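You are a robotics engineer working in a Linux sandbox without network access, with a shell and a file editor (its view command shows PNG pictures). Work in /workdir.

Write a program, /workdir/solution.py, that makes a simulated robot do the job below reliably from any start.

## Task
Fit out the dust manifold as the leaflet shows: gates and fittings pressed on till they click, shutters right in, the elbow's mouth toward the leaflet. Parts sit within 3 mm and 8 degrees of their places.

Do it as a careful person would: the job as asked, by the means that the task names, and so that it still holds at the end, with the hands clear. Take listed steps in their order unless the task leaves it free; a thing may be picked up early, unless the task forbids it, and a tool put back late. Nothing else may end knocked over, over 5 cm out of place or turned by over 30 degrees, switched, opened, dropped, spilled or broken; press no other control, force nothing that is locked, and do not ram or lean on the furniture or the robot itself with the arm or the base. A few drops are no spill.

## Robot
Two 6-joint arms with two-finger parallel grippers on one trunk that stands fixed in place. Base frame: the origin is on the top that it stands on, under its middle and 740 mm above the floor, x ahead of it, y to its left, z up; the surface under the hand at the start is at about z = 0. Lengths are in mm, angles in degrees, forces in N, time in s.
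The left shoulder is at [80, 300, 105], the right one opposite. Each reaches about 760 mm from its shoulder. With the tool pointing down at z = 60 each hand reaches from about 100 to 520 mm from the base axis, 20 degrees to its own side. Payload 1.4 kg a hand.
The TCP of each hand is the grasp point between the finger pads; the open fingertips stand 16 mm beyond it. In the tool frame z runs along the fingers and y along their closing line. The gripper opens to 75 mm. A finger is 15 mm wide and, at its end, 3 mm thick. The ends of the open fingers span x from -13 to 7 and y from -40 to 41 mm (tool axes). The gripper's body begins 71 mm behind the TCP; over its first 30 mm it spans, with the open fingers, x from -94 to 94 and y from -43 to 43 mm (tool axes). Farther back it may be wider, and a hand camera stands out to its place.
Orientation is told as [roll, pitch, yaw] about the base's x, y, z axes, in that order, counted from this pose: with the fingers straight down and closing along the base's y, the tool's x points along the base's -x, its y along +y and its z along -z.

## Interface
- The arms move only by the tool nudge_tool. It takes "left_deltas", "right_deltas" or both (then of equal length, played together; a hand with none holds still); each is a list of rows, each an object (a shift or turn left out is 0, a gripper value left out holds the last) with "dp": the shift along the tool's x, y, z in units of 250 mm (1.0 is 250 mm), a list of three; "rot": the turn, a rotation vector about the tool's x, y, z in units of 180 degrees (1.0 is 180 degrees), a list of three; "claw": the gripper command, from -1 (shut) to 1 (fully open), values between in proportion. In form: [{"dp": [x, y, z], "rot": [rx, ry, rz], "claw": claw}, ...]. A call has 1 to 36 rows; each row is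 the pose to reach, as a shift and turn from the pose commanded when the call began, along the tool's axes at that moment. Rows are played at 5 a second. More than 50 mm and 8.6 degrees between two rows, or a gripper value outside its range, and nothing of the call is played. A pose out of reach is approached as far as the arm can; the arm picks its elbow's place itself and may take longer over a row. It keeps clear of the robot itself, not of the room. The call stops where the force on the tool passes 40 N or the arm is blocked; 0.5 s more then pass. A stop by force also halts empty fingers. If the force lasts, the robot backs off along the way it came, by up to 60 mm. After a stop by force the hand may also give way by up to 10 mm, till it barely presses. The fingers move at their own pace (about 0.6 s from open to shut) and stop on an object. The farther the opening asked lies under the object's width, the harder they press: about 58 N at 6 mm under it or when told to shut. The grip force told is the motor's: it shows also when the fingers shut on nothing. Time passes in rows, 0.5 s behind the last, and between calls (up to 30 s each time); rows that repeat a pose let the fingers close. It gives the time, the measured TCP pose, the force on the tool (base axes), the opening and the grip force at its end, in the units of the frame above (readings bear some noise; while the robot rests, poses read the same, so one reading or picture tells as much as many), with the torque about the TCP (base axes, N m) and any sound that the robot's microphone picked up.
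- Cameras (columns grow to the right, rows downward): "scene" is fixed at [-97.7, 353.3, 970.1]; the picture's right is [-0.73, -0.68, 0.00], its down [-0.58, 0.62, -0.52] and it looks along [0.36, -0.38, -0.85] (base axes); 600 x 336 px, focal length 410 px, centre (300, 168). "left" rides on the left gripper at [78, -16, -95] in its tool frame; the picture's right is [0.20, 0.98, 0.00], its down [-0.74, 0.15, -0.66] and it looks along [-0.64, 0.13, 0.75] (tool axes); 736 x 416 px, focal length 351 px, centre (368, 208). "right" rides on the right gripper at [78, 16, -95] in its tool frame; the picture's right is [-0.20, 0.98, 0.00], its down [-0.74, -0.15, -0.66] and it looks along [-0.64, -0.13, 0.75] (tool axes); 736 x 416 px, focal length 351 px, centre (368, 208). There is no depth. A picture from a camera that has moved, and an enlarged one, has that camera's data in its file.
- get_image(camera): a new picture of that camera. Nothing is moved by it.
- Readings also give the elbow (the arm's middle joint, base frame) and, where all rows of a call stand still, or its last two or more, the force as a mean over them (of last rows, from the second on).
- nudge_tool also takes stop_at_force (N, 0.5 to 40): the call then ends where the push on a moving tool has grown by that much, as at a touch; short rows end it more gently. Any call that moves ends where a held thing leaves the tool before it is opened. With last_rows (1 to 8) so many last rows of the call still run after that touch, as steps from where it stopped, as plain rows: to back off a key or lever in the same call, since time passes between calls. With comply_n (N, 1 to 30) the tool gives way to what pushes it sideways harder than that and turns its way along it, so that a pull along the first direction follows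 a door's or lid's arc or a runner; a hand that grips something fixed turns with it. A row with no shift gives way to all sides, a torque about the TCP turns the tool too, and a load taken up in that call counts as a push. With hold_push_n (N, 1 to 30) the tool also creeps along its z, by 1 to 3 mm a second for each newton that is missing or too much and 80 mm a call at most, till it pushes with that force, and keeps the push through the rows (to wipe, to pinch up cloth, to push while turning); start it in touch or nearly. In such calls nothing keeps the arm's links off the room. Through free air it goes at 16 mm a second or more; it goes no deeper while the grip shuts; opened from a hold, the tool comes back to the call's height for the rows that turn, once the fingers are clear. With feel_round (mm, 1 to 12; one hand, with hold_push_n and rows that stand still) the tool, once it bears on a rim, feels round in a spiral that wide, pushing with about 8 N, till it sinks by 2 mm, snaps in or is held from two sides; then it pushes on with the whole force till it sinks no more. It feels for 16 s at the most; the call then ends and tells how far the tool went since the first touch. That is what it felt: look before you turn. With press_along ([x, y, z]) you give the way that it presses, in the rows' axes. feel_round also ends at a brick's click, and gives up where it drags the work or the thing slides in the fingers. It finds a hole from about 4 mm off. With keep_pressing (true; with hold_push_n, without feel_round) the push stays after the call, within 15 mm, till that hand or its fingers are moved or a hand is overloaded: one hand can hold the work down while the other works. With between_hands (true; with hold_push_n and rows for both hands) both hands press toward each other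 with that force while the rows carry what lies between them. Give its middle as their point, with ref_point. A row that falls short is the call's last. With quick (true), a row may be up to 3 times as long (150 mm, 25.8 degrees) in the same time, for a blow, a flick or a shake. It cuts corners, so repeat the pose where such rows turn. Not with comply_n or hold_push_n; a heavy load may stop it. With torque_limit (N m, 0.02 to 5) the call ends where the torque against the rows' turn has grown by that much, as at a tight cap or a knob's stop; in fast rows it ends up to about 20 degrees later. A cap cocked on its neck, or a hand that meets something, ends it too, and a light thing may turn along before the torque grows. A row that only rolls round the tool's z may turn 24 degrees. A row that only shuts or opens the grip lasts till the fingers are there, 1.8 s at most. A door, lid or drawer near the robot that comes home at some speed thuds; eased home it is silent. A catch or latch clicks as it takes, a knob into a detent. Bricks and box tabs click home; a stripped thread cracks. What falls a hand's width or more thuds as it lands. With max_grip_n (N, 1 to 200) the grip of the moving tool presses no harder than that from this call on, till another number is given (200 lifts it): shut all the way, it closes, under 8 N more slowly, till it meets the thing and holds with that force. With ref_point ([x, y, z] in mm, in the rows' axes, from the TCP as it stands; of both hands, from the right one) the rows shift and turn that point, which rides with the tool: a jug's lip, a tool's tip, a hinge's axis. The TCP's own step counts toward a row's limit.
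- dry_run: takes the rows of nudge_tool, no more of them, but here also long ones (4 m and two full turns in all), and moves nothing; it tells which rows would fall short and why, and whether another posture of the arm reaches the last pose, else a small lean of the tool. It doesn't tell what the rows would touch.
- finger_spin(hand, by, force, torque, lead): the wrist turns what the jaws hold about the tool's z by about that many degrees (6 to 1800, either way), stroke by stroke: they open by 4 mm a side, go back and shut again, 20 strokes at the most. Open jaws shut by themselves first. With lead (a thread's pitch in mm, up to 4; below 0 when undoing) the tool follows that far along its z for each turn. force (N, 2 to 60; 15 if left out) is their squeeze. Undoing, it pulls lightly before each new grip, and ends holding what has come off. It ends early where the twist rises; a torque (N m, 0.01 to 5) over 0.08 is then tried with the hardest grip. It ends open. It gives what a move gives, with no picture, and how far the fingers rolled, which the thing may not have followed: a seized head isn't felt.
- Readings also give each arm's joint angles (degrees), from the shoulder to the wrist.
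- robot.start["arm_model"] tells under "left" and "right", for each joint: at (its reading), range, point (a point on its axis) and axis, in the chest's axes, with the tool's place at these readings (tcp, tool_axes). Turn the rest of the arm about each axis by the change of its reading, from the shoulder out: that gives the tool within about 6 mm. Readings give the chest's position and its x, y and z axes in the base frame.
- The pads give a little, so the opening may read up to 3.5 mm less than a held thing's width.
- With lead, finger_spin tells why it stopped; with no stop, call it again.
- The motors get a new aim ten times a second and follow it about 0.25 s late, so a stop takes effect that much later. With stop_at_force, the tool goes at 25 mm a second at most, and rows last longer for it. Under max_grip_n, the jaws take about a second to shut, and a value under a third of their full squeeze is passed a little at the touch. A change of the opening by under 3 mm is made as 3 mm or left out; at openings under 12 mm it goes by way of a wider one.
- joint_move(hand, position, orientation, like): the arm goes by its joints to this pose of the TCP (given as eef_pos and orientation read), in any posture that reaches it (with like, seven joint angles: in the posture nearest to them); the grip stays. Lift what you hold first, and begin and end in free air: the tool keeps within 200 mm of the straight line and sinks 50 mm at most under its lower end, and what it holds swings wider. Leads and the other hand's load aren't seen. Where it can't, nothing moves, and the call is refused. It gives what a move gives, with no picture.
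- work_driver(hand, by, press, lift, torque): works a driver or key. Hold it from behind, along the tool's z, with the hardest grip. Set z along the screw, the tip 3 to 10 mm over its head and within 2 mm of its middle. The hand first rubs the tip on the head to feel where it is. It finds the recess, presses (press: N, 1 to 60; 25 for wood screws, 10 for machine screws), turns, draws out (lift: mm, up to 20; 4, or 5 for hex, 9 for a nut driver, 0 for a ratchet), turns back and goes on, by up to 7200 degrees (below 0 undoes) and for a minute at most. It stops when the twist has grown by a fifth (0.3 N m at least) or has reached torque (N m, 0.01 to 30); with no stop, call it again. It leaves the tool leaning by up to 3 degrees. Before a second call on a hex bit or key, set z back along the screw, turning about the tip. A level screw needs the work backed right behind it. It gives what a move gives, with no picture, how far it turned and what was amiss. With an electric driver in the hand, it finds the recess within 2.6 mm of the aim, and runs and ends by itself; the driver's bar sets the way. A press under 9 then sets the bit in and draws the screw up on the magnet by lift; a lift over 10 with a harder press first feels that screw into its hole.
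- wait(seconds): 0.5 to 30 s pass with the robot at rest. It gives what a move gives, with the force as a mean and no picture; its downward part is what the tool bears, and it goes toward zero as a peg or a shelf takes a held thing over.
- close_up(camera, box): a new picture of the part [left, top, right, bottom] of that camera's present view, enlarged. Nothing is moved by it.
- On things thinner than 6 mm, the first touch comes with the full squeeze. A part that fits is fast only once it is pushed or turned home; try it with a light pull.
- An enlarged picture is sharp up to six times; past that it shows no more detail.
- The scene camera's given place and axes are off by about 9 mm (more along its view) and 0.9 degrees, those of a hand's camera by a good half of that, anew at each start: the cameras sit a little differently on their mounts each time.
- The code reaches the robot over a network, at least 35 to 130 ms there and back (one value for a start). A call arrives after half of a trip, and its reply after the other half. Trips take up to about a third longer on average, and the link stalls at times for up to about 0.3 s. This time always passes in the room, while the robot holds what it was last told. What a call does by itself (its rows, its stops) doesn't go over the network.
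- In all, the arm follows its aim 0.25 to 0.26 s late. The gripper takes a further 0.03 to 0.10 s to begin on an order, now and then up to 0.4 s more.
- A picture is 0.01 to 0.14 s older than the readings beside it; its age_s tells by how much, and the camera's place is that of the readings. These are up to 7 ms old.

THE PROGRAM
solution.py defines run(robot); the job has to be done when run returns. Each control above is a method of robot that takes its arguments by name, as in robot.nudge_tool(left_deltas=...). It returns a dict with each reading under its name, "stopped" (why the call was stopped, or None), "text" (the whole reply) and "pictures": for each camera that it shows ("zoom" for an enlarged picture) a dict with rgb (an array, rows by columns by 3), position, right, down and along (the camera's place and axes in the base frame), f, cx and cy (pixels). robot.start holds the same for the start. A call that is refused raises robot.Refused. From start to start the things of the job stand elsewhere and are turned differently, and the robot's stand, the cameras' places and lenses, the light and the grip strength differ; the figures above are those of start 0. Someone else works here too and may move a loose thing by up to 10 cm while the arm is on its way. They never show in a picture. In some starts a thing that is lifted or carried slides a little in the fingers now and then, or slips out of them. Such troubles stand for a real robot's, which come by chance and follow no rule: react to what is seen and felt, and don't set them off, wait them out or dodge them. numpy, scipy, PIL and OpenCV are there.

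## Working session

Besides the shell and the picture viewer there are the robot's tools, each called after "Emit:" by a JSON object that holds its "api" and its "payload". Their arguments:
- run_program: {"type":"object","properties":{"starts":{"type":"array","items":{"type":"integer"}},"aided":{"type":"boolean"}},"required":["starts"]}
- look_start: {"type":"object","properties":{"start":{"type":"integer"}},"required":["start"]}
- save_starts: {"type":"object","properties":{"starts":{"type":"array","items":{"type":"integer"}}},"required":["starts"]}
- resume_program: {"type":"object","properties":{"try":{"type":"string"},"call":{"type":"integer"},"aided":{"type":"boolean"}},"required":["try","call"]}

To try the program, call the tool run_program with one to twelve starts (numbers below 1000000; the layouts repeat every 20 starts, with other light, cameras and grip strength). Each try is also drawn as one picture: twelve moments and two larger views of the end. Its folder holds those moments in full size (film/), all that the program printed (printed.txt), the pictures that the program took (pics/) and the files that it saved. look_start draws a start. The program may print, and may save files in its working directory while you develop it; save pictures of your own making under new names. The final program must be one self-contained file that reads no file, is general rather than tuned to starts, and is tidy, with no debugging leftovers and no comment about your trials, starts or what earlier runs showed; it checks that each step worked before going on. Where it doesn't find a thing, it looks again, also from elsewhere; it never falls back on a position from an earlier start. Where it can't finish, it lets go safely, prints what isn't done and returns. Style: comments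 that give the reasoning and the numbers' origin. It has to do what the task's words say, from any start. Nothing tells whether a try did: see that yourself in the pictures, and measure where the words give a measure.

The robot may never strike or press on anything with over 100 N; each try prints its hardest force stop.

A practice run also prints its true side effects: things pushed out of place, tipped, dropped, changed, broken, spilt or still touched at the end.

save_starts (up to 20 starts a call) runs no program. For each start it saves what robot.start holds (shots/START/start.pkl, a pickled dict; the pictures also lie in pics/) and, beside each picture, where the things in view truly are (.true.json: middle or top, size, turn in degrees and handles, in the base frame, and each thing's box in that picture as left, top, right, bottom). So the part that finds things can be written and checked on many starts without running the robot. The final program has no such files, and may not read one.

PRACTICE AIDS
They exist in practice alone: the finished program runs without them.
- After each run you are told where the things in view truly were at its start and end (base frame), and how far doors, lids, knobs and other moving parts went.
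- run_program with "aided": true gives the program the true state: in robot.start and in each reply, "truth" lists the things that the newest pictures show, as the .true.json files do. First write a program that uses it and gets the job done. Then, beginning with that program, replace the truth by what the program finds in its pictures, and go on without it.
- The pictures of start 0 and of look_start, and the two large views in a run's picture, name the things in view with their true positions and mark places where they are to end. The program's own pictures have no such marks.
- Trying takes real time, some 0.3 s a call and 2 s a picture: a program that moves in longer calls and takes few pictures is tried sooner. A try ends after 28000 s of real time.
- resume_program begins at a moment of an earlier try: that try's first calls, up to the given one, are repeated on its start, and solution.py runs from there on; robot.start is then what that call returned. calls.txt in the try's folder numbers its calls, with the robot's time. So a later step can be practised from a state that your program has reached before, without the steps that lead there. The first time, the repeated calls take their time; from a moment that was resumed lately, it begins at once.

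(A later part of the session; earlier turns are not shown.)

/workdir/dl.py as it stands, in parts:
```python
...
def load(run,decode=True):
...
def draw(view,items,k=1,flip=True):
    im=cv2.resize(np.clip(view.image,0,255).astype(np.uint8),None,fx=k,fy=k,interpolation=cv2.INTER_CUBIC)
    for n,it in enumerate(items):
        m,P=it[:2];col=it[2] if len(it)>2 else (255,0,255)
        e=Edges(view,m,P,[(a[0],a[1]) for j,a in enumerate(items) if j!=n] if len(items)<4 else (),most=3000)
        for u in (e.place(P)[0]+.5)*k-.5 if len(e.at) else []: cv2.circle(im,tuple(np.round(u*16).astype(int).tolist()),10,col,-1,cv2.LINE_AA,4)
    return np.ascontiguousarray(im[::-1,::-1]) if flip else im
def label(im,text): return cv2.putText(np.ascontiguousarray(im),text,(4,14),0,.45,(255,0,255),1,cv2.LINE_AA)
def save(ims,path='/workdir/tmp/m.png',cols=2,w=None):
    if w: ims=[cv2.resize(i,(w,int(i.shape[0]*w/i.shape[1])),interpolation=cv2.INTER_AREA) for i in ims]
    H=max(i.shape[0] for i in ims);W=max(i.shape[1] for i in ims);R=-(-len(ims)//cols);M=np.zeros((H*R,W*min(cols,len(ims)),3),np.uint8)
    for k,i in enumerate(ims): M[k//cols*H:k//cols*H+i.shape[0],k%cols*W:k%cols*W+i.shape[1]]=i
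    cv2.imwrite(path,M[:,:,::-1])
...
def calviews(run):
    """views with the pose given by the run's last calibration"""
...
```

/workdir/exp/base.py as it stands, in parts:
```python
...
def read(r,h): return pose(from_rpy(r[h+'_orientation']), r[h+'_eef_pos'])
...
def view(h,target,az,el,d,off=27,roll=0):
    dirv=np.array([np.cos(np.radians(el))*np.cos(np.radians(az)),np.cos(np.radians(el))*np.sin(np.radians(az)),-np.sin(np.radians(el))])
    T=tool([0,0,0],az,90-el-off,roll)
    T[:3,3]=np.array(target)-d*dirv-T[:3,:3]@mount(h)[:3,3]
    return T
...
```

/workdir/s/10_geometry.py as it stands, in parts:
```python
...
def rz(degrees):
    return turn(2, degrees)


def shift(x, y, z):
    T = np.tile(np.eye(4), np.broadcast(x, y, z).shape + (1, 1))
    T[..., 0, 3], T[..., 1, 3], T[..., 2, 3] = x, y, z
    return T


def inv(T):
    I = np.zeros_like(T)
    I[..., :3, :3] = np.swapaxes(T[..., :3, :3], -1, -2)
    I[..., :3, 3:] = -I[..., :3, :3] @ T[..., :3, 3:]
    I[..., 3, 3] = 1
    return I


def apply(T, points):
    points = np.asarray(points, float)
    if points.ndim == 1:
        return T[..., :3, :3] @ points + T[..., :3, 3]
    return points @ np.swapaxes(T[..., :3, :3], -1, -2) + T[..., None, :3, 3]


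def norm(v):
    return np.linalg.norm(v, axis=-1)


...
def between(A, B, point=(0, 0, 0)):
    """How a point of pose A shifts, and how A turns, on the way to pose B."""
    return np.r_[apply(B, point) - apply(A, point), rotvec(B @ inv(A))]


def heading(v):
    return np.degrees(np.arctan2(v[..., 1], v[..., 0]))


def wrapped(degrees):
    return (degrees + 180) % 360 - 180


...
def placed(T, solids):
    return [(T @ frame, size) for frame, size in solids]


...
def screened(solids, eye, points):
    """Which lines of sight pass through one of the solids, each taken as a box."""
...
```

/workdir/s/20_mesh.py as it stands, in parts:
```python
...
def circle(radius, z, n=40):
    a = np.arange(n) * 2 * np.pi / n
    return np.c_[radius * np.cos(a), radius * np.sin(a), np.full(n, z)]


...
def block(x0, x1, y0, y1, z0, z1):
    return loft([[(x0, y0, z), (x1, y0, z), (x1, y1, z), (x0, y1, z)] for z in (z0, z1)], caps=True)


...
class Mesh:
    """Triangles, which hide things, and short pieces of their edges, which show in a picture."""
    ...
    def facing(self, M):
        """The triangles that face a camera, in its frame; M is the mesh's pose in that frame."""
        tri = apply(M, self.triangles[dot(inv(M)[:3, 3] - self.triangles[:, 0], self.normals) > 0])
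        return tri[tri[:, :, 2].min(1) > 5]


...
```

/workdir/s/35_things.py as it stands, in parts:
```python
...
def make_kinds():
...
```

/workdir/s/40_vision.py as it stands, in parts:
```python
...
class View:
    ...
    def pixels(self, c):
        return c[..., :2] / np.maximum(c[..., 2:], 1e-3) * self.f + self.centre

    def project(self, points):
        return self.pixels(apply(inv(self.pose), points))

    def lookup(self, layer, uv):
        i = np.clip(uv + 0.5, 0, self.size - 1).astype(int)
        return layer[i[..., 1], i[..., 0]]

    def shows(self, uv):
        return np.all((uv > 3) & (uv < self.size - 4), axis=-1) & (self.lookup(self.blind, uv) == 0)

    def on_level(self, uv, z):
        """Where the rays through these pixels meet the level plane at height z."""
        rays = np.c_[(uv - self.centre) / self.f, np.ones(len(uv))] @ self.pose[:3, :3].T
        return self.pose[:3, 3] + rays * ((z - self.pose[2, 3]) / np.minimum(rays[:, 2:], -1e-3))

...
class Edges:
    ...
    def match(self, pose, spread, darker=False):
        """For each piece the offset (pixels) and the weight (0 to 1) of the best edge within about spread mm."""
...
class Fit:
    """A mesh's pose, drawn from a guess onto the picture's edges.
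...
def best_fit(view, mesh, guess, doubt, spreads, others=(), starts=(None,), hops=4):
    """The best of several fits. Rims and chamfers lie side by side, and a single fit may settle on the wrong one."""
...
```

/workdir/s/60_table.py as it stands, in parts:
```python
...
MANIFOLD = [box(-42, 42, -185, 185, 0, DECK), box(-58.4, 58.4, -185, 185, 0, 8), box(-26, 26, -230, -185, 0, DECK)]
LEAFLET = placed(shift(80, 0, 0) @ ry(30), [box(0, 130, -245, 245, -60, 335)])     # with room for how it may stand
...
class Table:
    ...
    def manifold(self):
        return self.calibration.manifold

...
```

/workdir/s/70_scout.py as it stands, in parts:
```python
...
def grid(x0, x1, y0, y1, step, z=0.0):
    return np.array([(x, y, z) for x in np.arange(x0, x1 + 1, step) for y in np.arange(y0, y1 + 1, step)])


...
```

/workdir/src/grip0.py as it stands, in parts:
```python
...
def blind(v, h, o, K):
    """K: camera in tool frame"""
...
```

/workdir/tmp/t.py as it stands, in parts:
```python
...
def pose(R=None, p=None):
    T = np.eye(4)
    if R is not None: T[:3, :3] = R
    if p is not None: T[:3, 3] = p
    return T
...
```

View /workdir/tmp/m.png

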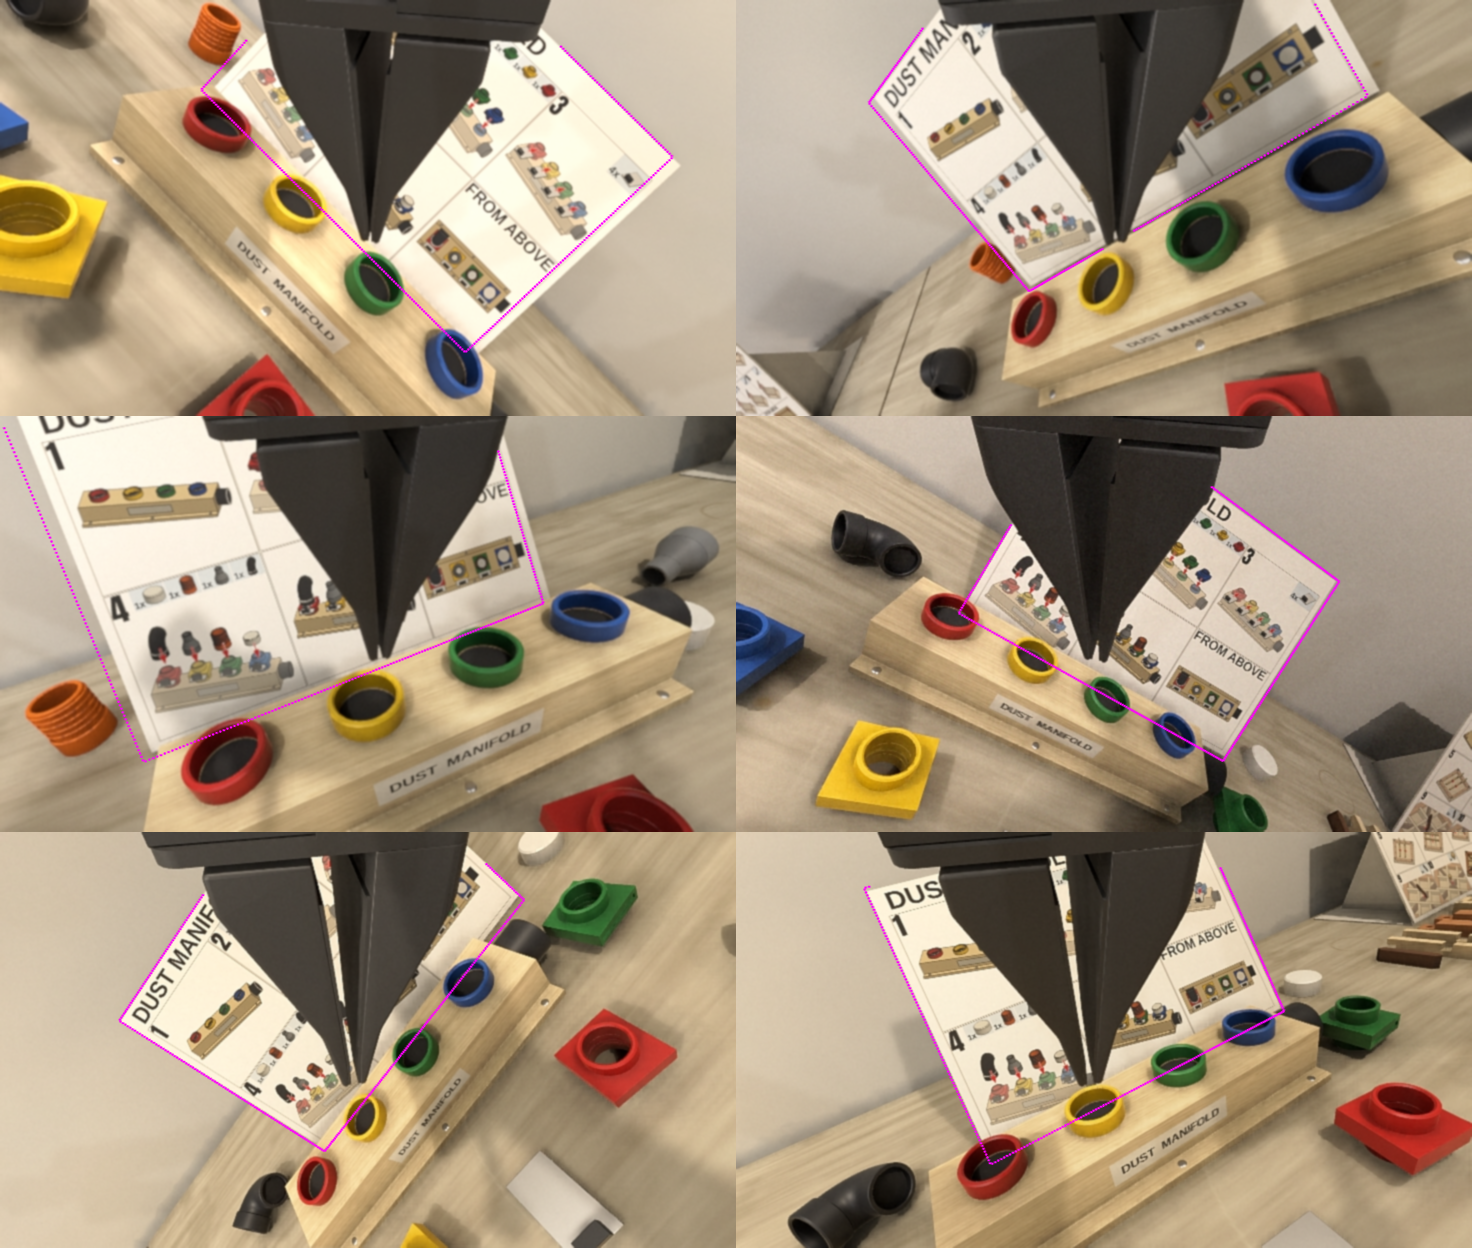

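```bash
cd /workdir && cat >> dl.py <<'E'
def kind_of(name):
    for key,k,c in (('shutter','shutter','steel'),('gate','gate',name.split()[0]),('elbow','elbow','black'),('reducer','reducer','grey'),('cuff','cuff','orange'),('blanking','cap','white')):
        if key in name: return k,c
    return None,None
def silhouette(v,mesh,P):
    m=np.zeros(v.blind.shape,np.uint8)
    for tri in np.round(v.pixels(mesh.facing(inv(v.pose)@P))*8).astype(np.int32): cv2.fillConvexPoly(m,tri,1,8,3)
    return m
E
cat > tmp/t8.py <<'E'
exec(open('/workdir/dl.py').read())
K=make_kinds();out=[]
for run in sys.argv[2:]:
    V=calviews('012_start'+run)
    for v in V:
        if v.phase!='search': continue
        for t in v.things:
            k,c=kind_of(t['name'])
            if not k: continue
            ring=np.array(t['centre'])+circle(45,0,12)
            if not (v.shows(v.project(ring)).all() and apply(inv(v.pose),t['centre'])[2]>50 and norm(v.pose[:3,3]-t['centre'])<520): continue
            kind=K[k];G=shift(*t['centre'][:2],0)
            if k in('elbow','reducer'): gs=[G@rz(t['yaw']+a)@R for R in kind.rests[1:] for a in (0,90,180,270)]
            else: gs=[G@rz(t['yaw']+90)@kind.rests[0]]
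            fs=[Fit(v,kind.mesh,g,(10,10,1.5,.7,.7,15),(6,4,2.5,1.5,1,.7,.5)) for g in gs];i=int(np.argmax([f.outline for f in fs]));f=fs[i]
            out.append(dict(run=run,n=v.n,k=k,c=c,pose=f.pose,d=between(gs[i],f.pose,kind.mesh.middle),i=i,score=f.score,outline=f.outline,arm=v.arm,t=t,dist=norm(v.pose[:3,3]-t['centre'])))
pickle.dump(out,open(f'tmp/gt{sys.argv[1]}.pkl','wb'))
E
(python3 tmp/t8.py 0 20 21 22 23 24 & python3 tmp/t8.py 1 25 26 28 32 36; wait); python3 - <<'E'
exec(open('/workdir/dl.py').read())
G=sum((pickle.load(open(f'/workdir/tmp/gt{i}.pkl','rb')) for i in (0,1)),[])
for run in sorted({g['run'] for g in G}):
    for arm in ('left','right'):
        d=np.array([g['d'] for g in G if g['run']==run and g['arm']==arm and g['outline']>.35 and g['k'] in('gate','cap','cuff','shutter')]);print(run,arm,len(d),np.median(d,0)[:3],np.percentile(np.abs(d-np.median(d,0)),90,axis=0)[:3],end=' | ')
    print()
for k in ('gate','shutter','cap','cuff','reducer','elbow'):
    g=[g for g in G if g['k']==k];print(k,len(g),np.percentile([x['outline'] for x in g],[5,25,50,75,95]),np.percentile([x['score'] for x in g],[5,25,50,75,95]))
for k in ('reducer','elbow'): print([(g['run'],g['i'],int(g['d'][5]),round(float(g['outline']),2)) for g in G if g['k']==k])
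E
```

```text
20 left 5 [ 3.16 -5.01 -1.72] [4.07 4.39 2.88] | 20 right 12 [-1.02 -6.83 -1.27] [5.07 5.76 1.76] | 
21 left 9 [ 2.5  -3.91 -2.79] [ 1.9  10.96  3.64] | 21 right 2 [-0.55  0.32 -0.22] [4.23 8.17 0.12] | 
22 left 9 [ 3.71 -0.39 -2.47] [1.97 6.64 2.55] | 22 right 7 [ 0.02 -0.72 -0.6 ] [8.44 6.96 1.66] | 
23 left 2 [ 4.5  -2.85 -2.42] [0.44 0.01 0.03] | 23 right 12 [10.82 -1.69 -1.05] [5.75 7.3  1.97] | 
24 left 4 [ 0.51  0.96 -1.36] [5.3  7.86 1.74] | 24 right 12 [ 1.72 -0.66 -1.31] [6.83 3.01 1.82] | 
25 left 5 [-1.41  4.24 -2.18] [5.85 8.04 2.13] | 25 right 8 [10.66  8.31 -1.34] [8.02 8.5  1.58] | 
26 left 7 [-2.8   9.85 -2.16] [10.97  4.01  1.75] | 26 right 6 [ 2.46 10.54 -1.16] [7.45 3.77 0.98] | 
28 left 9 [ 1.81  4.56 -1.6 ] [5.19 4.59 1.05] | 28 right 10 [ 6.58  2.42 -1.04] [9.57 5.84 2.24] | 
32 left 2 [ 1.5   0.26 -1.36] [0.06 0.88 0.03] | 32 right 14 [ 1.4  -0.56 -0.99] [3.32 5.87 2.97] | 
36 left 2 [-5.21  4.23 -0.89] [2.92 0.31 0.39] | 36 right 4 [-2.25  3.93  0.17] [4.02 1.62 2.77] | 
gate 74 [0.12 0.32 0.54 0.62 0.72] [0.11 0.2  0.39 0.45 0.51]
shutter 82 [0.14 0.25 0.4  0.51 0.64] [0.13 0.4  0.48 0.57 0.65]
cap 26 [0.02 0.4  0.44 0.49 0.52] [0.03 0.32 0.4  0.43 0.47]
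cuff 22 [0.14 0.55 0.63 0.66 0.71] [0.16 0.44 0.49 0.54 0.58]
reducer 19 [0.11 0.18 0.28 0.44 0.56] [0.08 0.13 0.24 0.37 0.42]
elbow 24 [0.13 0.14 0.16 0.22 0.27] [0.08 0.11 0.13 0.17 0.22]
[('20', 0, 0, 0.3), ('21', 0, 0, 0.28), ('22', 0, 0, 0.47), ('22', 0, 0, 0.4), ('22', 0, 8, 0.24), ('23', 0, -1, 0.39), ('23', 0, 0, 0.2), ('24', 0, 0, 0.32), ('24', 0, 0, 0.48), ('25', 1, -5, 0.21), ('25', 3, 8, 0.16), ('26', 0, 1, 0.17), ('26', 1, 0, 0.17), ('26', 3, 9, 0.18), ('28', 0, 1, 0.48), ('28', 0, 1, 0.55), ('32', 0, 0, 0.6), ('36', 3, 2, 0.12), ('36', 3, -1, 0.07)]
[('20', 2, 33, 0.42), ('20', 0, -9, 0.26), ('21', 4, -14, 0.27), ('21', 2, 19, 0.18), ('21', 2, 20, 0.25), ('21', 5, 10, 0.2), ('22', 0, -2, 0.27), ('23', 1, 4, 0.15), ('23', 4, 5, 0.15), ('24', 6, -28, 0.24), ('24', 6, -18, 0.17), ('24', 6, 2, 0.11), ('24', 2, 12, 0.2), ('25', 0, 3, 0.15), ('25', 1, 5, 0.12), ('26', 6, 1, 0.14), ('26', 7, 0, 0.16), ('26', 2, 0, 0.13), ('28', 2, 16, 0.15), ('28', 0, 12, 0.22), ('32', 4, 3, 0.13), ('32', 6, -3, 0.14), ('36', 1, 5, 0.14), ('36', 5, -4, 0.14)]
```

```bash
cd /workdir && cat > tmp/t9.py <<'E'
exec(open('/workdir/dl.py').read())
K=make_kinds();G=sum((pickle.load(open(f'/workdir/tmp/gt{i}.pkl','rb')) for i in (0,1)),[]);ims=[]
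def crop(v,c,r=70,k=3,items=()):
    im=draw(v,items,k,False);u=v.project(np.array(c));s=v.f/apply(inv(v.pose),c)[2]*r
    M=np.array([[128/s/k,0,128-u[0]*128/s],[0,128/s/k,128-u[1]*128/s]]);return cv2.warpAffine(im,M,(256,256),flags=cv2.INTER_AREA)
for run in sorted({g['run'] for g in G}):
    V={v.n:v for v in calviews('012_start'+run)}
    for g in G:
        if g['run']==run and g['k']=='elbow': ims.append(label(crop(V[g['n']],g['t']['centre'],items=[(K['elbow'].mesh,g['pose'])]),f"{run} {g['n']} i{g['i']} {g['outline']:.2f}"))
save(ims,cols=6)
E
python3 tmp/t9.py
```

```text
(no output)
```

View /workdir/tmp/m.png

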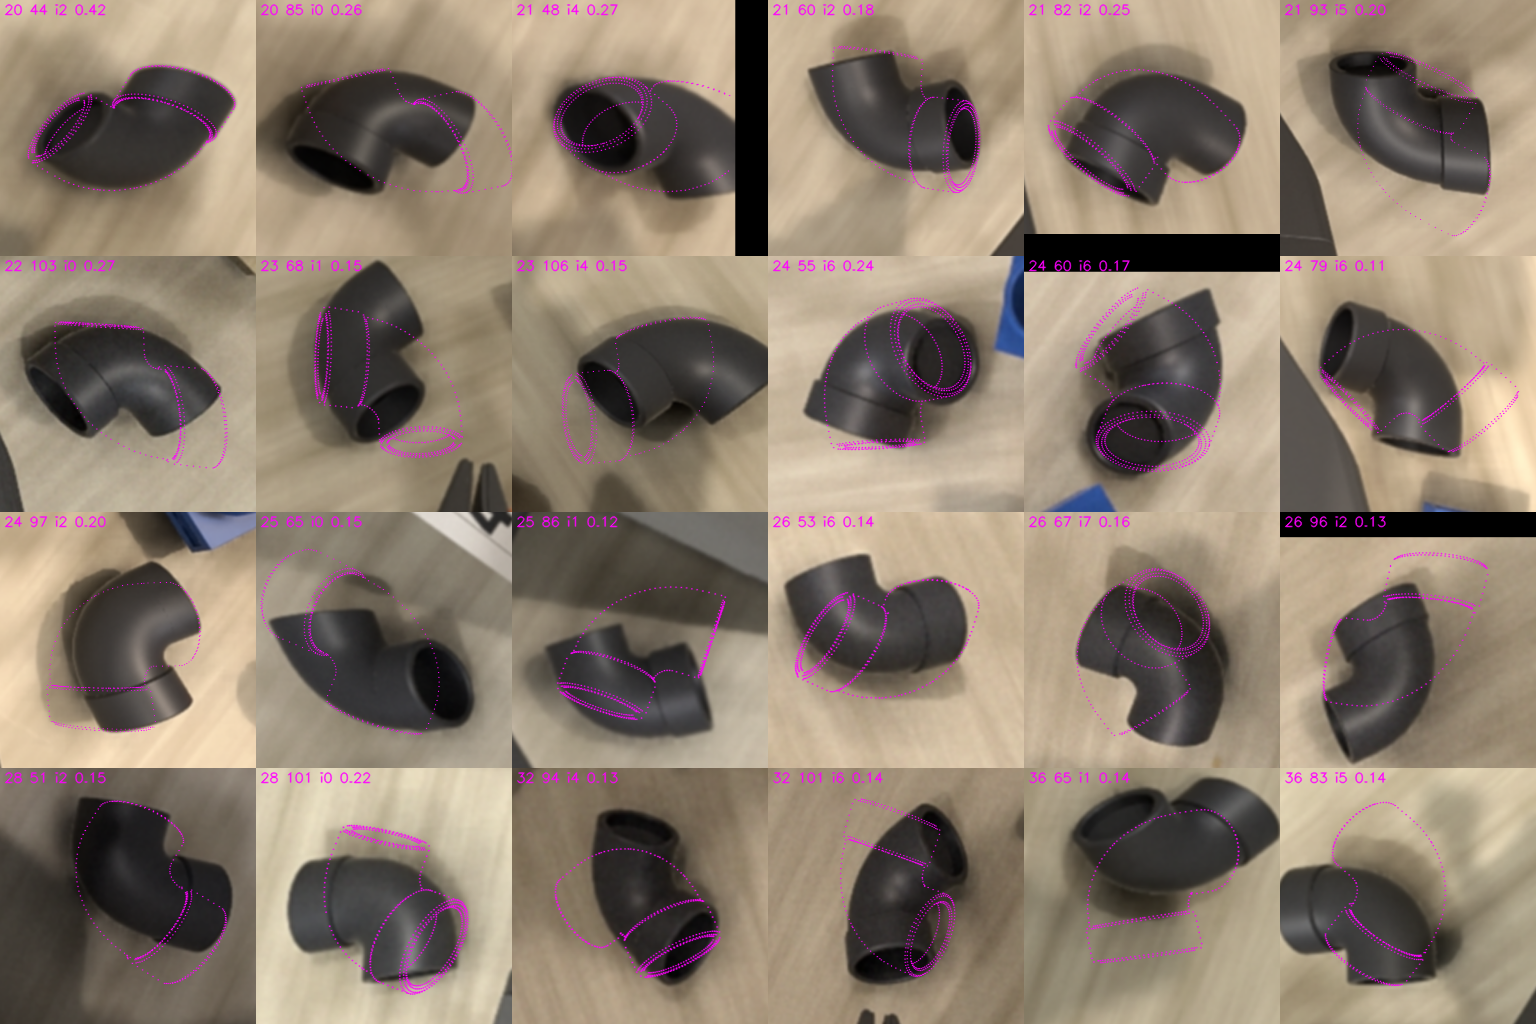

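```bash
cd /workdir && cat > tmp/t10.py <<'E'
exec(open('/workdir/dl.py').read())
import matplotlib
E
python3 -c "import matplotlib" ; cat > tmp/t10.py <<'E'
exec(open('/workdir/dl.py').read())
K=make_kinds();G=sum((pickle.load(open(f'/workdir/tmp/gt{i}.pkl','rb')) for i in (0,1)),[]);S={}
plate=Mesh(block(24,74,-21,21,3.9,4));handle=Mesh(block(1,11,-12,12,8,20))
def feats(v):
    pts=grid(120,560,-380,380,12)+(0,v.manifold[1,3],0);uv=v.project(pts);ok=v.shows(uv)&(apply(inv(v.pose),pts)[:,2]>50)&~screened(placed(v.manifold,MANIFOLD+LEAFLET),v.pose[:3,3],pts)
    lg=np.log(v.image+6);F=np.dstack([lg.mean(2),lg[...,0]-lg[...,1],lg[...,2]-lg[...,1]]);ref=np.median(v.lookup(F,uv[ok]),0);return F-ref,ref,uv[ok]
for run in sorted({g['run'] for g in G}):
    V={v.n:v for v in calviews('012_start'+run)};refs={'left':[],'right':[]}
    for n in sorted({g['n'] for g in G if g['run']==run}):
        v=V[n];F,ref,uv=feats(v);refs[v.arm].append(ref);S.setdefault('table',[]).append(v.lookup(F,uv)[::10])
        for g in G:
            if g['run']==run and g['n']==n and (g['outline']>.36 or g['k']=='elbow'):
                if g['k']=='shutter': its=[('plate',plate),('handle',handle)]
                else: its=[(g['c'],K[g['k']].mesh)]
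                for c,m in its:
                    s=cv2.erode(silhouette(v,m,g['pose']),np.ones((3,3)))>0
                    if g['k']=='elbow': s&=F[...,0]<-.45
                    if s.sum()>5: S.setdefault(c,[]).append(F[s&(v.blind==0)])
    print(run,*[(np.mean(r,0),np.std(r,0)) for r in refs.values()])
for c,l in S.items():
    a=np.concatenate(l);med=np.array([np.median(x,0) for x in l if len(x)])
    print(c,len(l));
    for j,nm in enumerate('Lab'): print('   ',nm,'px',np.percentile(a[:,j],[1,10,50,90,99]),' medians',np.percentile(med[:,j],[0,10,50,90,100]))
pickle.dump(S,open('tmp/cols.pkl','wb'))
E
python3 tmp/t10.py
```

```text
20 (array([ 5.14,  0.11, -0.18], dtype=float32), array([0.1 , 0.  , 0.01], dtype=float32)) (array([ 5.03,  0.09, -0.17], dtype=float32), array([0.1 , 0.  , 0.01], dtype=float32))
21 (array([ 5.15,  0.1 , -0.16], dtype=float32), array([0.11, 0.  , 0.01], dtype=float32)) (array([ 5.13,  0.11, -0.17], dtype=float32), array([0.06, 0.  , 0.  ], dtype=float32))
22 (array([ 5.15,  0.06, -0.14], dtype=float32), array([0.1 , 0.  , 0.01], dtype=float32)) (array([ 5.16,  0.07, -0.14], dtype=float32), array([0.08, 0.  , 0.01], dtype=float32))
23 (array([ 4.94,  0.09, -0.18], dtype=float32), array([0.03, 0.  , 0.  ], dtype=float32)) (array([ 5.08,  0.08, -0.17], dtype=float32), array([0.05, 0.  , 0.  ], dtype=float32))
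24 (array([ 5.25,  0.12, -0.18], dtype=float32), array([0.08, 0.  , 0.  ], dtype=float32)) (array([ 5.13,  0.09, -0.14], dtype=float32), array([0.13, 0.  , 0.  ], dtype=float32))
25 (array([ 5.11,  0.06, -0.12], dtype=float32), array([0.08, 0.  , 0.  ], dtype=float32)) (array([ 5.13,  0.07, -0.16], dtype=float32), array([0.07, 0.  , 0.01], dtype=float32))
26 (array([ 5.15,  0.1 , -0.16], dtype=float32), array([0.05, 0.  , 0.01], dtype=float32)) (array([ 5.23,  0.03, -0.14], dtype=float32), array([0.06, 0.  , 0.  ], dtype=float32))
28 (array([ 5.32,  0.05, -0.14], dtype=float32), array([0.08, 0.  , 0.  ], dtype=float32)) (array([ 4.85,  0.08, -0.1 ], dtype=float32), array([0.03, 0.  , 0.01], dtype=float32))
32 (array([ 5.03,  0.11, -0.17], dtype=float32), array([0.1, 0. , 0. ], dtype=float32)) (array([ 5.12,  0.12, -0.22], dtype=float32), array([0.06, 0.  , 0.  ], dtype=float32))
36 (array([ 5.15,  0.09, -0.16], dtype=float32), array([0., 0., 0.], dtype=float32)) (array([ 5.04,  0.07, -0.17], dtype=float32), array([0.14, 0.  , 0.01], dtype=float32))
table 116
    L px [-1.62 -0.57 -0.    0.17  0.39]  medians [-0.15 -0.04 -0.    0.02  0.1 ]
    a px [-0.58 -0.03  0.    0.02  0.82]  medians [-0.   -0.    0.    0.    0.01]
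    b px [-1.07 -0.03 -0.    0.04  0.63]  medians [-0.01 -0.   -0.    0.    0.  ]
plate 47
    L px [-0.34  0.2   0.37  0.54  0.57]  medians [-0.32  0.2   0.36  0.49  0.57]
    a px [-0.12 -0.1  -0.07 -0.05 -0.03]  medians [-0.12 -0.1  -0.07 -0.05 -0.03]
    b px [0.08 0.12 0.14 0.17 0.18]  medians [0.07 0.12 0.14 0.17 0.18]
handle 47
    L px [-1.58 -1.3  -0.68 -0.31  0.03]  medians [-1.31 -1.06 -0.6  -0.35 -0.22]
    a px [-0.08 -0.07 -0.05 -0.03  0.01]  medians [-0.07 -0.06 -0.05 -0.04 -0.03]
    b px [0.03 0.09 0.13 0.16 0.19]  medians [0.1  0.11 0.13 0.15 0.17]
black 24
    L px [-2.14 -1.4  -0.99 -0.63 -0.47]  medians [-1.26 -1.14 -0.99 -0.86 -0.77]
    a px [-0.08 -0.06 -0.04  0.01  0.03]  medians [-0.05 -0.05 -0.04 -0.03 -0.02]
    b px [-0.05  0.    0.12  0.16  0.19]  medians [0.08 0.11 0.12 0.14 0.14]
red 12
    L px [-2.56 -1.76 -0.82 -0.33  0.08]  medians [-1.09 -1.06 -0.77 -0.61 -0.51]
    a px [0.02 0.59 0.95 1.29 1.53]  medians [0.78 0.82 0.93 1.1  1.17]
    b px [-0.16 -0.08  0.03  0.1   0.14]  medians [0.   0.01 0.04 0.05 0.08]
green 12
    L px [-2.86 -1.78 -0.98 -0.45 -0.21]  medians [-1.28 -1.12 -0.95 -0.8  -0.56]
    a px [-0.98 -0.84 -0.65 -0.29  0.01]  medians [-0.8  -0.77 -0.68 -0.54 -0.41]
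    b px [-0.69 -0.57 -0.44 -0.16 -0.01]  medians [-0.5  -0.5  -0.44 -0.35 -0.24]
white 20
    L px [-0.87 -0.19  0.26  0.39  0.51]  medians [-0.07  0.04  0.3   0.39  0.43]
    a px [-0.09 -0.06 -0.05 -0.03  0.  ]  medians [-0.09 -0.06 -0.05 -0.04 -0.03]
    b px [-0.    0.06  0.09  0.11  0.14]  medians [0.08 0.09 0.09 0.11 0.13]
orange 18
    L px [-2.46 -1.87 -1.03 -0.39 -0.16]  medians [-1.47 -1.28 -0.96 -0.78 -0.73]
    a px [0.39 0.52 0.65 0.95 1.33]  medians [0.61 0.63 0.66 0.68 0.68]
    b px [-1.22 -1.02 -0.76 -0.48 -0.24]  medians [-0.91 -0.85 -0.74 -0.65 -0.62]
yellow 11
    L px [-2.54 -1.55 -0.45 -0.1   0.02]  medians [-0.91 -0.68 -0.39 -0.36 -0.3 ]
    a px [-0.04  0.07  0.14  0.26  0.42]  medians [0.12 0.12 0.14 0.16 0.16]
    b px [-2.1  -1.54 -0.97 -0.57 -0.29]  medians [-1.32 -1.32 -0.98 -0.77 -0.75]
blue 19
    L px [-2.86 -1.63 -0.76 -0.32 -0.19]  medians [-0.92 -0.89 -0.81 -0.47 -0.41]
    a px [-0.75 -0.62 -0.4  -0.15  0.02]  medians [-0.55 -0.54 -0.48 -0.24 -0.22]
    b px [0.01 0.41 0.63 0.75 0.84]  medians [0.49 0.51 0.66 0.71 0.71]
grey 7
    L px [-2.31 -0.95 -0.32 -0.07  0.05]  medians [-0.69 -0.58 -0.36 -0.14 -0.11]
    a px [-0.1  -0.08 -0.07 -0.04 -0.02]  medians [-0.08 -0.07 -0.07 -0.06 -0.06]
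    b px [0.04 0.09 0.14 0.15 0.17]  medians [0.12 0.12 0.14 0.15 0.15]Traceback (most recent call last):
  File "<string>", line 1, in <module>
    import matplotlib
ModuleNotFoundError: No module named 'matplotlib'
```

```bash
cd /workdir && cat > s/47_parts.py <<'E'
# ---------------------------------------------------------------------------------------------
# Finding loose parts: first by colour and shape, then by their edges.

class Tints:
    """A view's colours as logarithms, counted from the table's; that cancels the light and the colour cast."""

    def __init__(self, view, table):
        r, g, b = cv2.split(np.log(view.image + 6))
        layers = np.dstack([(r + g + b) / 3, r - g, b - g])
        self.light, red, blue = cv2.split(layers - np.median(view.lookup(layers, table), axis=0))
        # The wood is yellowish, so all that is white, grey or black comes out about 0.2 bluer.
        self.masks = {'red': (red > 0.35) & (blue > -0.25), 'orange': (red > 0.35) & (blue < -0.33),
                      'yellow': (np.abs(red - 0.12) < 0.23) & (blue < -0.35), 'green': (red < -0.2) & (blue < -0.08),
                      'blue': (blue - red > 0.42) & (blue > 0.25), None: (np.abs(blue - red - 0.235) < 0.165) & (blue > -0.02)}

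    def mask(self, colour):
        return self.masks[colour if colour in self.masks else None]


LIGHTNESS = {'black': (-3, -0.5), 'grey': (-0.95, 0.15), 'white': (-0.3, 2), 'steel': (-0.7, 2)}     # against the table
CELL = 2.5                                      # mm; shapes are compared at this grain


def seeds(view, mask):
    """Pixels that lie deep inside patches of the mask, at least a part's width apart."""
    mask = cv2.morphologyEx(mask.astype(np.uint8), cv2.MORPH_CLOSE, np.ones((5, 5), np.uint8))
    depth, found = cv2.distanceTransform(mask, cv2.DIST_L2, 3), []
    for _ in range(16):
        _, deepest, _, uv = cv2.minMaxLoc(depth)
        if deepest < 5:
            break
        point = view.on_level(np.array([uv], float), 20)[0]
        scale = view.f / max(apply(inv(view.pose), point)[2], 60)
        cv2.circle(depth, uv, int(max(42 * scale, deepest)), 0, -1)
        if 8 < deepest / scale < 48:
            found.append(np.array(uv, float))
    return found


def shape_matches(view, evidence, uv, kind):
    """(overlap, pose) for each way that the kind can lie near this pixel, the best first.

    evidence is 1 where the picture has the part's colour, -1 where it hasn't, and 0 where that is unknown.
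    """
    step = CELL * view.f / apply(inv(view.pose), view.on_level(uv[None], 20)[0])[2]
    patch = cv2.warpAffine(cv2.GaussianBlur(evidence, (0, 0), step / 2.5), np.c_[np.eye(2) * step, uv - 44 * step], (89, 89),
                           flags=cv2.INTER_LINEAR | cv2.WARP_INVERSE_MAP)
    found = []
    for rest in kind.rests:
        height = apply(rest, kind.mesh.middle)[2]
        x, y, _ = view.on_level(uv[None], height)[0]
        for yaw in [0] if kind.is_round and abs(rest[2, 2]) > 0.99 else range(0, 360, 12):
            cells = np.round((view.project(apply(shift(x, y, 0) @ rz(yaw) @ rest, kind.mesh.at)) - uv) / step) + 31
            shape = np.zeros((63, 63), np.uint8)
            shape[tuple(np.clip(cells, 0, 62).astype(int).T[::-1])] = 1
            shape = cv2.morphologyEx(shape, cv2.MORPH_CLOSE, np.ones((3, 3), np.uint8))
            shape = cv2.dilate(shape, np.ones((3, 3), np.uint8))
            cv2.drawContours(shape, cv2.findContours(shape, cv2.RETR_EXTERNAL, cv2.CHAIN_APPROX_NONE)[0], -1, 1, -1)
            inside, fringe = cv2.erode(shape, np.ones((5, 5), np.uint8)), cv2.dilate(shape, np.ones((3, 3), np.uint8)) - cv2.erode(shape, np.ones((3, 3), np.uint8))
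            kernel = (inside / max(inside.sum(), 1) - fringe / fringe.sum()).astype(np.float32) / 2
            _, overlap, _, at = cv2.minMaxLoc(cv2.matchTemplate(patch, kernel, cv2.TM_CCORR))
            there = view.on_level((uv + (np.array(at) - 13) * step)[None], height)[0]
            found.append((overlap, shift(there[0], there[1], 0) @ rz(yaw) @ rest))
    return sorted(found, key=lambda match: -match[0])


def is_alike(kind, A, B, mm, degrees):
    """Whether two poses of a part are nearly the same; a round part may be turned about its axis."""
    change = between(A, B, kind.mesh.middle)
    angle = np.degrees(np.arccos(min(1, A[:3, 2] @ B[:3, 2]))) if kind.is_round else norm(change[3:])
    return norm(change[:3]) < mm and angle < degrees


def identify(view, tints, evidence, uv, kind, colour):
    """The best fit of this kind of part near the pixel, with its merit; None if nothing like it is there."""
    matches, guesses = shape_matches(view, evidence, uv, kind), []
    for overlap, pose in matches:
        if overlap > max(0.5, matches[0][0] - 0.15) and not any(is_alike(kind, pose, other, 99, 40) for _, other in guesses):
            guesses.append((overlap, pose))
    best = None
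    for overlap, pose in guesses[:5]:
        fit = best_fit(view, kind.mesh, pose, (5, 5, 2.5, 1.2, 1.2, 10), (3, 2, 1.3, 0.9, 0.6, 0.45), hops=1)
        fit.merit = overlap * (fit.outline + fit.score)
        if fit.count and (best is None or fit.merit > best.merit):
            best = fit
    if best and colour in LIGHTNESS:
        corners = view.project(apply(best.pose, kind.mesh.corners))
        spots = corners + np.linspace(0.3, 1, 8)[:, None, None] * (corners.mean(0) - corners)
        low, high = LIGHTNESS[colour]
        if not low < np.percentile(view.lookup(tints.light, spots), 60) < high:
            return None
    return best


E
cat > tmp/t11.py <<'E'
exec(open('/workdir/dl.py').read())
K=make_kinds();G=sum((pickle.load(open(f'/workdir/tmp/gt{i}.pkl','rb')) for i in (0,1)),[]);ims=[]
def crop(v,c,r=70,k=3,items=()):
    im=draw(v,items,k,False);u=v.project(np.array(c));s=v.f/apply(inv(v.pose),c)[2]*r
    M=np.array([[128/s/k,0,128-u[0]*128/s],[0,128/s/k,128-u[1]*128/s]]);return cv2.warpAffine(im,M,(256,256),flags=cv2.INTER_AREA)
name=sys.argv[1];res=[]
for run in sorted({g['run'] for g in G}):
    V={v.n:v for v in calviews('012_start'+run)}
    for g in G:
        if g['run']==run and g['k']==name:
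            v=V[g['n']];pts=grid(120,560,-380,380,12)+(0,v.manifold[1,3],0);uv=v.project(pts);ok=v.shows(uv)&(apply(inv(v.pose),pts)[:,2]>50)&~screened(placed(v.manifold,MANIFOLD+LEAFLET),v.pose[:3,3],pts)
            T=Tints(v,uv[ok]);ev=(T.mask(g['c'])*2.-1).astype(np.float32)*(v.blind==0);t=time.time()
            f=identify(v,T,ev,v.project(np.array(g['t']['centre'])),K[name],g['c']);dt=time.time()-t
            if f is None: ims.append(crop(v,g['t']['centre']));continue
            f2=best_fit(v,K[name].mesh,f.pose,(5,5,4,8,8,10),(2,1.3,.9,.6,.45),hops=8)
            P=f2.pose;print(run,g['n'],round(f.merit,2),round(f2.outline,2),round(f2.score,2),'axis z',np.degrees(np.arcsin(P[2,:3])),'mid',apply(P,K[name].mesh.middle)-g['t']['centre'],wrapped(heading(P[:3,2])-g['t']['yaw']).round(),round(dt,2))
            ims.append(label(crop(v,g['t']['centre'],items=[(K[name].mesh,f2.pose)]),f"{run} {g['n']} {f.merit:.2f} {f2.outline:.2f}"))
save(ims,cols=6)
E
python3 tmp/t11.py elbow
```

```text
20 44 0.75 0.54 0.35 axis z [ -1.4  -79.55 -10.36] mid [ 4.28 -1.84 -4.4 ] -55.0 0.41
20 85 0.55 0.58 0.41 axis z [ 10.46 -76.56  -8.35] mid [ 4.13 -2.41 -6.46] -55.0 0.4
21 48 0.6 0.58 0.38 axis z [ 12.82 -74.51  -8.54] mid [6.39 2.87 3.55] -55.0 0.39
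21 60 0.65 0.65 0.44 axis z [ 10.71 -76.39  -8.3 ] mid [ 5.04 -4.22 -3.14] -55.0 0.34
21 82 0.93 0.76 0.55 axis z [ 10.39 -76.83  -8.  ] mid [ 2.74 -1.29 -7.89] -54.0 0.41
21 93 0.72 0.61 0.45 axis z [  5.23 -80.45  -7.97] mid [ 4.9  -0.36 -3.63] -55.0 0.41
22 103 0.83 0.66 0.49 axis z [ 10.91 -75.92  -8.78] mid [ 6.67 -0.06 -3.63] -54.0 0.41
23 68 0.8 0.68 0.43 axis z [ 11.88 -75.24  -8.63] mid [21.4   0.38 -1.38] -54.0 0.36
23 106 0.68 0.68 0.47 axis z [ 10.43 -76.26  -8.85] mid [19.85 -1.32 -0.37] -54.0 0.34
24 55 0.66 0.61 0.39 axis z [  7.52 -77.41 -10.04] mid [ 6.78  2.52 -0.22] -53.0 0.37
24 60 0.69 0.68 0.5 axis z [ 11.65 -75.69  -8.2 ] mid [ 2.58 -0.27  2.26] -55.0 0.35
24 79 0.73 0.66 0.45 axis z [ 10.34 -75.52 -10.03] mid [-4.08  4.8  -6.71] -55.0 0.26
25 65 0.55 0.63 0.4 axis z [ 11.16 -75.4   -9.28] mid [-3.63 20.47 -5.68] -52.0 0.36
25 86 0.69 0.68 0.43 axis z [  7.62 -78.4   -8.69] mid [ -6.09  24.4  -10.15] -52.0 0.39
26 53 0.66 0.65 0.54 axis z [ 10.76 -74.89 -10.49] mid [-5.6  17.71 -8.38] -55.0 0.27
26 67 0.78 0.68 0.52 axis z [  9.6  -76.98  -8.71] mid [-7.61 13.74 -4.78] -55.0 0.38
26 96 0.92 0.64 0.52 axis z [ -0.67 -88.26  -1.6 ] mid [ -7.69  20.05 -11.23] -54.0 0.45
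28 51 0.73 0.62 0.54 axis z [ 10.81 -74.84 -10.49] mid [-2.   14.34 -0.84] -54.0 0.35
28 101 0.88 0.64 0.53 axis z [  5.91 -79.05  -9.18] mid [ 0.18  9.88 -4.66] -55.0 0.41
32 94 0.67 0.63 0.39 axis z [ 11.81 -75.3   -8.63] mid [ 0.74  1.36 -5.78] -54.0 0.23
32 101 0.61 0.66 0.4 axis z [ 11.91 -74.61  -9.6 ] mid [ 1.09  0.5  -3.49] -54.0 0.23
36 65 0.8 0.5 0.4 axis z [ -0.71 -80.67  -9.31] mid [-6.26 28.8  -0.28] -51.0 0.22
36 83 0.91 0.72 0.51 axis z [ 11.7  -73.69 -11.2 ] mid [ 2.25 30.99  0.32] -52.0 0.42
```

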